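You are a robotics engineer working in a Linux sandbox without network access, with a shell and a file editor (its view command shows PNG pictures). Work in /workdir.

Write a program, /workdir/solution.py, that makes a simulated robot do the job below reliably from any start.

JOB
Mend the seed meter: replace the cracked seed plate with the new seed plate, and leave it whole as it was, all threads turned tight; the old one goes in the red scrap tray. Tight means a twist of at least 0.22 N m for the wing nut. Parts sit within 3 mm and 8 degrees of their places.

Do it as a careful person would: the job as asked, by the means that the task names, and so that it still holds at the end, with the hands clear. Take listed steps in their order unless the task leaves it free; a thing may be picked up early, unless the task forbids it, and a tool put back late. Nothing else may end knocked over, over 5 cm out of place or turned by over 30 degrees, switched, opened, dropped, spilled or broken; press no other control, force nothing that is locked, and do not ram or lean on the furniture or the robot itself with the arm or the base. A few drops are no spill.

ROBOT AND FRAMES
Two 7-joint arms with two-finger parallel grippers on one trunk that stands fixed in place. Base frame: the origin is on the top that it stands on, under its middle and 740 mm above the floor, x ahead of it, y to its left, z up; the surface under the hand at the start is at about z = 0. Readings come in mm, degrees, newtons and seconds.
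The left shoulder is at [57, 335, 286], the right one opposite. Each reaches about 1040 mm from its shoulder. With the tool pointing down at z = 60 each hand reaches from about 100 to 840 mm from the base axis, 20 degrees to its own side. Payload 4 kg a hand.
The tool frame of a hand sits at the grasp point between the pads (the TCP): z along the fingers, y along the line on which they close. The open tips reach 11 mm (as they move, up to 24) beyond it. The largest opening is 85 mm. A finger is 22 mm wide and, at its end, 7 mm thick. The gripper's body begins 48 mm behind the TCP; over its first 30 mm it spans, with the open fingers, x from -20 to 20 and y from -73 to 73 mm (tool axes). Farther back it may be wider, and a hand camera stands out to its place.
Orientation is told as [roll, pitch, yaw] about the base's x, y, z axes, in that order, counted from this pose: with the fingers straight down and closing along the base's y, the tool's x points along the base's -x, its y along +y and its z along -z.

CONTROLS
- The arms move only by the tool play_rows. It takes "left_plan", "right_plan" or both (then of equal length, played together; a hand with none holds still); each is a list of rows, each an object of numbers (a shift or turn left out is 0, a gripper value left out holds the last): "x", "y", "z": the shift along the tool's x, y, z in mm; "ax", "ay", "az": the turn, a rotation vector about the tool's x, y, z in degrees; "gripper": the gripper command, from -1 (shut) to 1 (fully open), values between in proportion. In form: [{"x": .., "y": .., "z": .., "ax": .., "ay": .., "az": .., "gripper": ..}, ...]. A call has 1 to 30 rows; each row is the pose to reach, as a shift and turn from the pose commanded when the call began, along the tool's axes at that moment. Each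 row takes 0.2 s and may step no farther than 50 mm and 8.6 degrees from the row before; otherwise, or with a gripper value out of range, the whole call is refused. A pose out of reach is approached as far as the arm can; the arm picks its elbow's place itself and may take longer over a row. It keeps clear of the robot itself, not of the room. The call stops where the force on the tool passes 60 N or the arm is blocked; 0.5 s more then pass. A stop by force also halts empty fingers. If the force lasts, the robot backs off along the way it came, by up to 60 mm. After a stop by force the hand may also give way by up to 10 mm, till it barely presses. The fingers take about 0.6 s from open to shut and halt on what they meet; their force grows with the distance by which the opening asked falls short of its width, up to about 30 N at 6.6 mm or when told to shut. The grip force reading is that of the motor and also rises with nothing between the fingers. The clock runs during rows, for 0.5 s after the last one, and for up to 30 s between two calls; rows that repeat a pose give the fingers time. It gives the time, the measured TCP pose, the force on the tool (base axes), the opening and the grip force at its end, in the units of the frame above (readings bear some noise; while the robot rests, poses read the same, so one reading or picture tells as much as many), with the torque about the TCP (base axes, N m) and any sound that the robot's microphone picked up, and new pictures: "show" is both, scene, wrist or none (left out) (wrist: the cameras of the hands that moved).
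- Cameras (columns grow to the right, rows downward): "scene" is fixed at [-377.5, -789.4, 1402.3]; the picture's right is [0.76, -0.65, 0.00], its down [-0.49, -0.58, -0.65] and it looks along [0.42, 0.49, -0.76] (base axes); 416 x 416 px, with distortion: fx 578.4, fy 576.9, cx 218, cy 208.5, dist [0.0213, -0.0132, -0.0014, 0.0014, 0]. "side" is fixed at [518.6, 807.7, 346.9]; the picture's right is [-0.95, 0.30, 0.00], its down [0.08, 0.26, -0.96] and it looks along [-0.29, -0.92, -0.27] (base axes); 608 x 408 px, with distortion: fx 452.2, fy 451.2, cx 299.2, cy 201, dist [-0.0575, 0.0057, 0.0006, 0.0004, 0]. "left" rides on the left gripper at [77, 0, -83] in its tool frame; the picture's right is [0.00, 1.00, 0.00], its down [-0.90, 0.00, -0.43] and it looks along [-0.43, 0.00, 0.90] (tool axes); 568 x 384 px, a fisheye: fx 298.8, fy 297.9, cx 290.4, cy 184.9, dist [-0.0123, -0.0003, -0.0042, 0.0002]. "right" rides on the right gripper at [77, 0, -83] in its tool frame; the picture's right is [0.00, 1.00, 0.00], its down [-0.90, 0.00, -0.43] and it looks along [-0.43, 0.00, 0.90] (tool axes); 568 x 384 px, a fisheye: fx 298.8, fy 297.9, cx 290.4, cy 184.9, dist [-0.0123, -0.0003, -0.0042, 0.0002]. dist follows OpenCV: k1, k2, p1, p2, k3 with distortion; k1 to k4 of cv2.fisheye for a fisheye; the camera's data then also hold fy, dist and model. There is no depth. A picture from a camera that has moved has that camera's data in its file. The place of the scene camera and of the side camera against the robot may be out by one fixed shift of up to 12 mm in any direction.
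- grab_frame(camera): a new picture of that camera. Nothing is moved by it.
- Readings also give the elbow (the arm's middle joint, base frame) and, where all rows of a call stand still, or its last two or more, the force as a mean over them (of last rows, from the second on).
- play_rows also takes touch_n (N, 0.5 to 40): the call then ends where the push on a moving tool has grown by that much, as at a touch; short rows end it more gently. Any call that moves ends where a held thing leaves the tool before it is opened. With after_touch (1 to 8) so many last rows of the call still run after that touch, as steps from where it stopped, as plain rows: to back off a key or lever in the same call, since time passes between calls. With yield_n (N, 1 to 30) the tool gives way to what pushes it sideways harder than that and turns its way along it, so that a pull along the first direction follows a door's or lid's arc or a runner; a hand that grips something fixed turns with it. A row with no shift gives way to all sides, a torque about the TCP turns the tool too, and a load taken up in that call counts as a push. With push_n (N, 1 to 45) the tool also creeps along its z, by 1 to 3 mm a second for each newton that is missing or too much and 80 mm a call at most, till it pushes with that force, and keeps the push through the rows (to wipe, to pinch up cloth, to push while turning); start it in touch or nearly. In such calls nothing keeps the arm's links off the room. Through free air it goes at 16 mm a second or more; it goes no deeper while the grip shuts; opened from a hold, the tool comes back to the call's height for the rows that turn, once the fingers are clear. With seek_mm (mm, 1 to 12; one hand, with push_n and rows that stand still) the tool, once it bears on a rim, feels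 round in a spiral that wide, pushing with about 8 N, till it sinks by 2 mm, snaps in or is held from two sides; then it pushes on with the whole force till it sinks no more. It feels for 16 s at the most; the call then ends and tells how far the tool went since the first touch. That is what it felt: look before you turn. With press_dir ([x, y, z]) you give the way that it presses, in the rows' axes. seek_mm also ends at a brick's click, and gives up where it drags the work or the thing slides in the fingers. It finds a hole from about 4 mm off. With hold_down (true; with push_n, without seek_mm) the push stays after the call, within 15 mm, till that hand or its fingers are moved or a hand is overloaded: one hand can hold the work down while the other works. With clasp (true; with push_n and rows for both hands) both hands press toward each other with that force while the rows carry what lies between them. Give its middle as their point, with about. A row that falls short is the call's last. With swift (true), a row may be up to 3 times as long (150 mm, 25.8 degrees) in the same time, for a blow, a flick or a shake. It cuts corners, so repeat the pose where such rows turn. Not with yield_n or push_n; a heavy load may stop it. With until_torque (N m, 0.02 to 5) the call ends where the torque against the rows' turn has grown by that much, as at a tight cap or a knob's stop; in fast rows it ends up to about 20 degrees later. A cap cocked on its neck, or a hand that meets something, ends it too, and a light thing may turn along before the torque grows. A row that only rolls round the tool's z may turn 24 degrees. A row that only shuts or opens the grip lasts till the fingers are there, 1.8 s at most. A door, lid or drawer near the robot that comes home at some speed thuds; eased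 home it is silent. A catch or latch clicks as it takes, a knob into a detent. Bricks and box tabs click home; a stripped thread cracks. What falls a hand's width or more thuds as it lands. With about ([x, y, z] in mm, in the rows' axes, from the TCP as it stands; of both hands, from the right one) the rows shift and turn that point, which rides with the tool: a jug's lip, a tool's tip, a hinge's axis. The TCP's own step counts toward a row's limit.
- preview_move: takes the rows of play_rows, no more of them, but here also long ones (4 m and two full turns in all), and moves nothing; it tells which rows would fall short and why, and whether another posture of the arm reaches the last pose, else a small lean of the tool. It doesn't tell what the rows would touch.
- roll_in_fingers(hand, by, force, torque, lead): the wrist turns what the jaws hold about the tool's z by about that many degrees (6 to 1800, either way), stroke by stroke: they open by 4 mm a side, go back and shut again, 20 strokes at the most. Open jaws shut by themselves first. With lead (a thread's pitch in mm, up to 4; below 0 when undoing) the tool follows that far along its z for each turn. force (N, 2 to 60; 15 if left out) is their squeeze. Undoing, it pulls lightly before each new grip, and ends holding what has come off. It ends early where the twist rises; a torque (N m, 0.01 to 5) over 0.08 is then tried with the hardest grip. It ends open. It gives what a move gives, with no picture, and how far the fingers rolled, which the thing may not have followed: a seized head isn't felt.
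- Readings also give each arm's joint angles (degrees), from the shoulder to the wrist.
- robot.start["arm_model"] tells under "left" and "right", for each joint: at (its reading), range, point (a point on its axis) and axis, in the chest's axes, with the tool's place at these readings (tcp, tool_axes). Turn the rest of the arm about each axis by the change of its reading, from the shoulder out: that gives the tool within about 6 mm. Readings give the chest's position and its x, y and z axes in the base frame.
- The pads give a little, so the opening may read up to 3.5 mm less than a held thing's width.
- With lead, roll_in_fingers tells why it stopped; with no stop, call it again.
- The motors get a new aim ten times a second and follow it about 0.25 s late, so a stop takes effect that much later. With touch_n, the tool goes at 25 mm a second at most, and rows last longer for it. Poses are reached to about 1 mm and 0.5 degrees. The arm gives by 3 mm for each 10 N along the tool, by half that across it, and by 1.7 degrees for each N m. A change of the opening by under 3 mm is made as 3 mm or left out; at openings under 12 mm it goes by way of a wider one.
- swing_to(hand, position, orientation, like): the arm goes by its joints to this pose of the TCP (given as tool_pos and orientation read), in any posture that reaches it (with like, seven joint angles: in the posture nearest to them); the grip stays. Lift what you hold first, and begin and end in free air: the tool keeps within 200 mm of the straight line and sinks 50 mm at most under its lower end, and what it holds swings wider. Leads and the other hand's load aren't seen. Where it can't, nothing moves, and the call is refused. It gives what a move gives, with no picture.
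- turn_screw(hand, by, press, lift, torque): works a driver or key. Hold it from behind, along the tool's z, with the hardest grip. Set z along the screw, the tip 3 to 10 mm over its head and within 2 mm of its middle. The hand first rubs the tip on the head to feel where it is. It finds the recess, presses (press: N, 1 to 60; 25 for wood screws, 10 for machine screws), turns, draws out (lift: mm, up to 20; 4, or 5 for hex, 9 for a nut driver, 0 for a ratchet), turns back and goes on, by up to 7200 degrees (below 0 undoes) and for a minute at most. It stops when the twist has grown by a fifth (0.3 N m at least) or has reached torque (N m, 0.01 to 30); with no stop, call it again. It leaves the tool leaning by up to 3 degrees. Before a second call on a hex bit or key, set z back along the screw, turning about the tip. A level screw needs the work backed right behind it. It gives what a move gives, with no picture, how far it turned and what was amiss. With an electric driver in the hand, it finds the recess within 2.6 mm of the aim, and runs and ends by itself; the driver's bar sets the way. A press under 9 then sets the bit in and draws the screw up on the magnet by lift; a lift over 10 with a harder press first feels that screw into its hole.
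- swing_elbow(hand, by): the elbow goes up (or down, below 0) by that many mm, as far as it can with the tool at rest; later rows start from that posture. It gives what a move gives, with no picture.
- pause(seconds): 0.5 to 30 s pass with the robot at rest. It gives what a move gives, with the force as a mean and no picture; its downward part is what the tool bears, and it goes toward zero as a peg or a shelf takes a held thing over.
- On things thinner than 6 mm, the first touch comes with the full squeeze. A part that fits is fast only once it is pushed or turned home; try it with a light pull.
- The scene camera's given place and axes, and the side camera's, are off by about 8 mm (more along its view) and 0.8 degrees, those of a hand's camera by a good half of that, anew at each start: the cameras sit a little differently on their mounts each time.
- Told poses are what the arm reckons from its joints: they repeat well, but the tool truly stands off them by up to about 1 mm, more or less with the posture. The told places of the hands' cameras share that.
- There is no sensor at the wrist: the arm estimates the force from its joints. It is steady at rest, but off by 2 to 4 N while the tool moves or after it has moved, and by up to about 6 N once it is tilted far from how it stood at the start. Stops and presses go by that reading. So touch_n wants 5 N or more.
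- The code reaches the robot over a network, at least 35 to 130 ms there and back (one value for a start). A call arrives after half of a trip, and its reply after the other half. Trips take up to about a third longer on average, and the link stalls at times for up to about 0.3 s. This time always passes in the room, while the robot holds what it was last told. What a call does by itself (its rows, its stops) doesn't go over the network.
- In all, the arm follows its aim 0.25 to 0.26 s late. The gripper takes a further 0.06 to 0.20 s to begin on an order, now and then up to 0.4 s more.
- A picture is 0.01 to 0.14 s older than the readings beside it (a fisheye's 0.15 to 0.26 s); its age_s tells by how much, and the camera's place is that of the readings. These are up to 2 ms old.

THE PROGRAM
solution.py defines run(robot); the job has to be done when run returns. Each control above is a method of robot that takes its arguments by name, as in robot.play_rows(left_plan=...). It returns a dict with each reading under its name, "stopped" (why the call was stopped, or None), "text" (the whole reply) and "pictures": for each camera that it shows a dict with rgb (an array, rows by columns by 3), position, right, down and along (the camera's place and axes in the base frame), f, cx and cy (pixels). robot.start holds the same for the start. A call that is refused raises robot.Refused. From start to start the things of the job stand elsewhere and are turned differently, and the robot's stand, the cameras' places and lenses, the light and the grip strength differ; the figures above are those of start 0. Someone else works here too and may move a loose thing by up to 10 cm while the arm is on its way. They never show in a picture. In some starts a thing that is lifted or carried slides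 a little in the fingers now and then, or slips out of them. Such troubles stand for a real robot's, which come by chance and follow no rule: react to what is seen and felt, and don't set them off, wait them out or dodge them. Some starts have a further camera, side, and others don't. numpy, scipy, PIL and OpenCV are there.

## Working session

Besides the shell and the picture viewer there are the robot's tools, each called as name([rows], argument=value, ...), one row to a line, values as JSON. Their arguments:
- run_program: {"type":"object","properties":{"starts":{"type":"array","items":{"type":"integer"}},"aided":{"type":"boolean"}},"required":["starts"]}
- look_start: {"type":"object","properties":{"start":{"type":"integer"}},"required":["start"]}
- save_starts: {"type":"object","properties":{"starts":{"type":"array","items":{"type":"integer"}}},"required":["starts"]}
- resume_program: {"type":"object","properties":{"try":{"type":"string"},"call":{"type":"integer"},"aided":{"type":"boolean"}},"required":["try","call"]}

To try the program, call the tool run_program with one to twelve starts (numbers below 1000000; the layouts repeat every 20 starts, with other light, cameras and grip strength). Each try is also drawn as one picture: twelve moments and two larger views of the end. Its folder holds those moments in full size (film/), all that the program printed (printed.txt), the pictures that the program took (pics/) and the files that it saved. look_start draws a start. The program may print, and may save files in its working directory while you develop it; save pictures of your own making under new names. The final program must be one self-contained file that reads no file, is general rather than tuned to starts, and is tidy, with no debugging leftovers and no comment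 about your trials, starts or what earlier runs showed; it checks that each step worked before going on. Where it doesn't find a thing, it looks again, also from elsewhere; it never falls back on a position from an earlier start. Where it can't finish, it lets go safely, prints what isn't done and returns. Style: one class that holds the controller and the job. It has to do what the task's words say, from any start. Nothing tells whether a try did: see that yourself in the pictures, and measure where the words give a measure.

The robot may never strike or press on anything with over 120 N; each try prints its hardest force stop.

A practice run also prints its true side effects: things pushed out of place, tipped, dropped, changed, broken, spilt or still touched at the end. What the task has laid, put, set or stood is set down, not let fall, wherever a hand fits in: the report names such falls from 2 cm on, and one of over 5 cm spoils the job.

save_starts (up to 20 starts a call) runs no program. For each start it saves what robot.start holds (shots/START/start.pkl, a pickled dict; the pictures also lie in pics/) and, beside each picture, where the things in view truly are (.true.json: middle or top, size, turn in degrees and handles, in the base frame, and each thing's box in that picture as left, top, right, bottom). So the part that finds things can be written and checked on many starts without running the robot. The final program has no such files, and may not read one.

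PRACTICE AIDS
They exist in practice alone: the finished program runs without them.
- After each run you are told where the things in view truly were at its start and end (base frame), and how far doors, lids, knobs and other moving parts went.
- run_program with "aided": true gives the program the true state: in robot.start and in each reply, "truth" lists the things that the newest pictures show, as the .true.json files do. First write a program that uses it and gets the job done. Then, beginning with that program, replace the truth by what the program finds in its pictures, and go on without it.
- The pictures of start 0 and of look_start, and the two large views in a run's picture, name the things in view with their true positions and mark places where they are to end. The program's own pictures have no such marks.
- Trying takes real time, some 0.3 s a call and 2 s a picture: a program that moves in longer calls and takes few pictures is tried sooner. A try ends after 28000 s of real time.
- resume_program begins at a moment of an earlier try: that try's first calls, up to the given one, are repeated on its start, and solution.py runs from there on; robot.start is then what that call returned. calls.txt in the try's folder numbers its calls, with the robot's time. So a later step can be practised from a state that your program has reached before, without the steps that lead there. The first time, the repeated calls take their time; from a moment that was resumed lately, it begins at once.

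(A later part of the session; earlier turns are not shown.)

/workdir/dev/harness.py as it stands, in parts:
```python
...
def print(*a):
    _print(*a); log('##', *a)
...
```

View /workdir/runs/033_start654433/film.png

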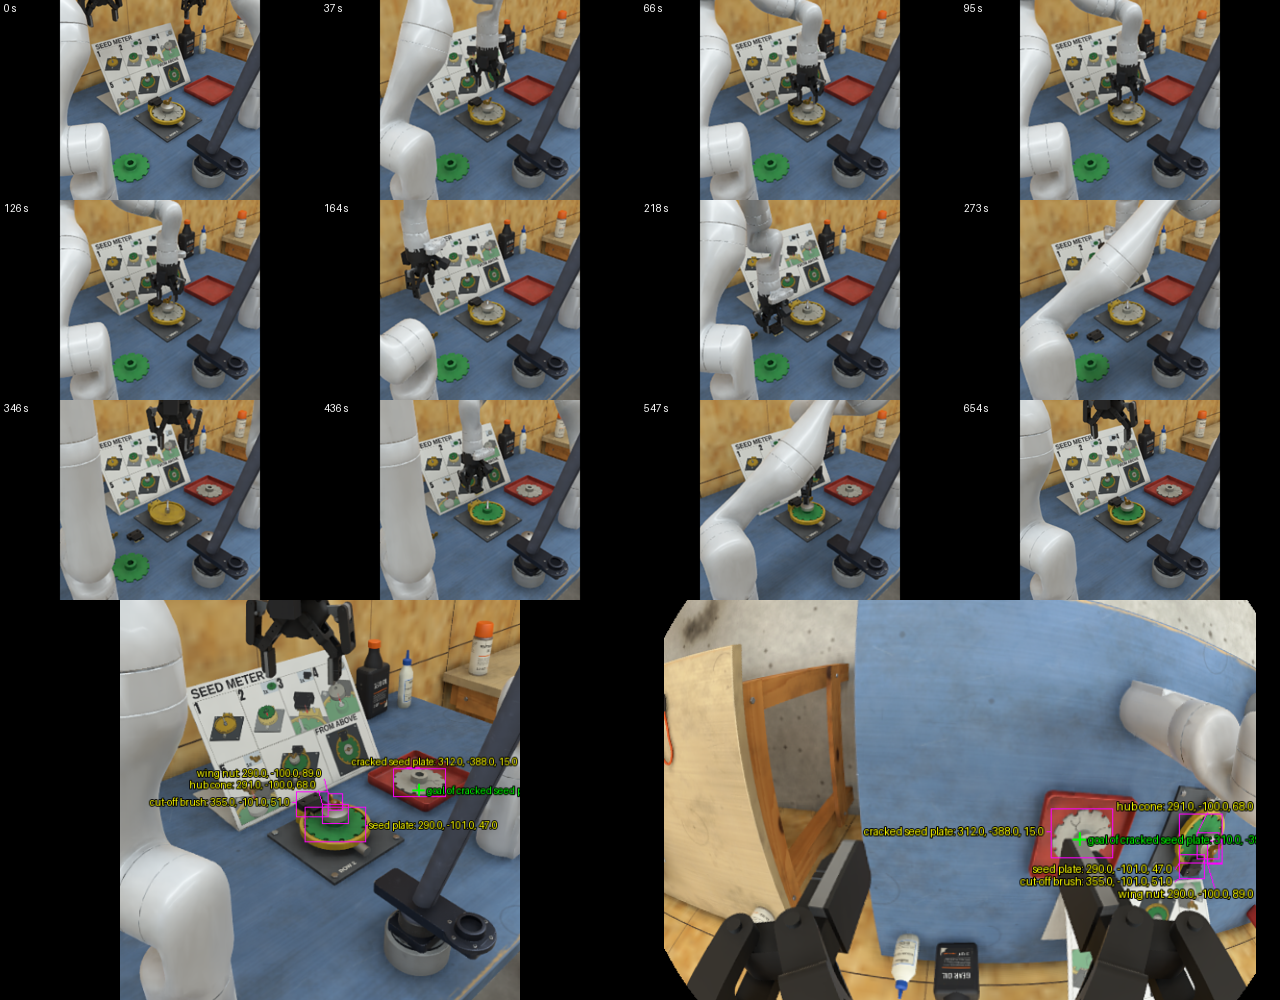

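```bash
cd /workdir && md5sum solution.py solution_final_a.py && python3 -c "import ast;t=ast.parse(open('solution.py').read());print([ (type(n).__name__, getattr(n,'name',None)) for n in t.body if isinstance(n,(ast.ClassDef,ast.FunctionDef))])" && wc -l solution.py && grep -nE "open\(|pickle|truth|imwrite|\.save\(|np\.load|json" solution.py; ls runs | tail -22
```

```text
4ea280cf85eafc9aae879d5459102f09  solution.py
4ea280cf85eafc9aae879d5459102f09  solution_final_a.py
[('FunctionDef', 'shift'), ('FunctionDef', 'turn'), ('FunctionDef', 'motion'), ('FunctionDef', 'inverse'), ('FunctionDef', 'between'), ('FunctionDef', 'nudged'), ('FunctionDef', 'is_near'), ('FunctionDef', 'way_between'), ('FunctionDef', 'at_height'), ('FunctionDef', 'at_origin'), ('FunctionDef', 'carried'), ('FunctionDef', 'unit'), ('FunctionDef', 'wrapped'), ('FunctionDef', 'yaw_of'), ('FunctionDef', 'heading_of'), ('FunctionDef', 'tilt_of'), ('FunctionDef', 'tool_pose'), ('FunctionDef', 'straightened'), ('FunctionDef', 'lean_of'), ('FunctionDef', 'circle'), ('FunctionDef', 'rectangle'), ('FunctionDef', 'loft'), ('FunctionDef', 'prism'), ('FunctionDef', 'joined'), ('FunctionDef', 'first_hit'), ('FunctionDef', 'gap_to'), ('FunctionDef', 'meter_shape'), ('FunctionDef', 'tray_shape'), ('FunctionDef', 'plate_shape'), ('FunctionDef', 'brush_shape'), ('FunctionDef', 'cone_shape'), ('FunctionDef', 'nut_shape'), ('FunctionDef', 'tip_length'), ('FunctionDef', 'hand_shape'), ('FunctionDef', 'hand_points'), ('FunctionDef', 'turned_round'), ('FunctionDef', 'thing'), ('FunctionDef', 'upright_grip'), ('FunctionDef', 'grips_on'), ('FunctionDef', 'nips_on'), ('FunctionDef', 'is_squarely_held'), ('FunctionDef', 'tilt_cost'), ('FunctionDef', 'righting_pitch'), ('FunctionDef', 'colour_masks'), ('FunctionDef', 'make_view'),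 ('FunctionDef', 'mounted'), ('FunctionDef', 'project'), ('FunctionDef', 'in_frame'), ('FunctionDef', 'sample'), ('FunctionDef', 'unhidden'), ('FunctionDef', 'seen_edges'), ('FunctionDef', 'edge_pixels'), ('FunctionDef', 'match_edges'), ('FunctionDef', 'fit_edges'), ('FunctionDef', 'inner_pixels'), ('FunctionDef', 'rough_poses'), ('FunctionDef', 'colour_agreement'), ('FunctionDef', 'edge_pose'), ('FunctionDef', 'fine_pose'), ('FunctionDef', 'best_of'), ('FunctionDef', 'offset_grid'), ('FunctionDef', 'poses_about'), ('FunctionDef', 'plausibility'), ('FunctionDef', 'yaws_of'), ('FunctionDef', 'cell_index'), ('FunctionDef', 'map_values'), ('FunctionDef', 'hidden_cells'), ('FunctionDef', 'bench_map'), ('FunctionDef', 'room_map'), ('FunctionDef', 'grown'), ('FunctionDef', 'relief_map'), ('FunctionDef', 'unexplained'), ('FunctionDef', 'patches'), ('ClassDef', 'SeedMeterJob'), ('FunctionDef', 'run')]
1697 solution.py
030_start117
031_start117
032_start108928
032_start20120
032_start210029
032_start31221
032_start321130
032_start42322
032_start432231
032_start53423
032_start64524
032_start75625
032_start86726
032_start97827
033_start198837
033_start309938
033_start411039
033_start543332
033_start654433
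033_start765534
033_start876635
033_start987736
```

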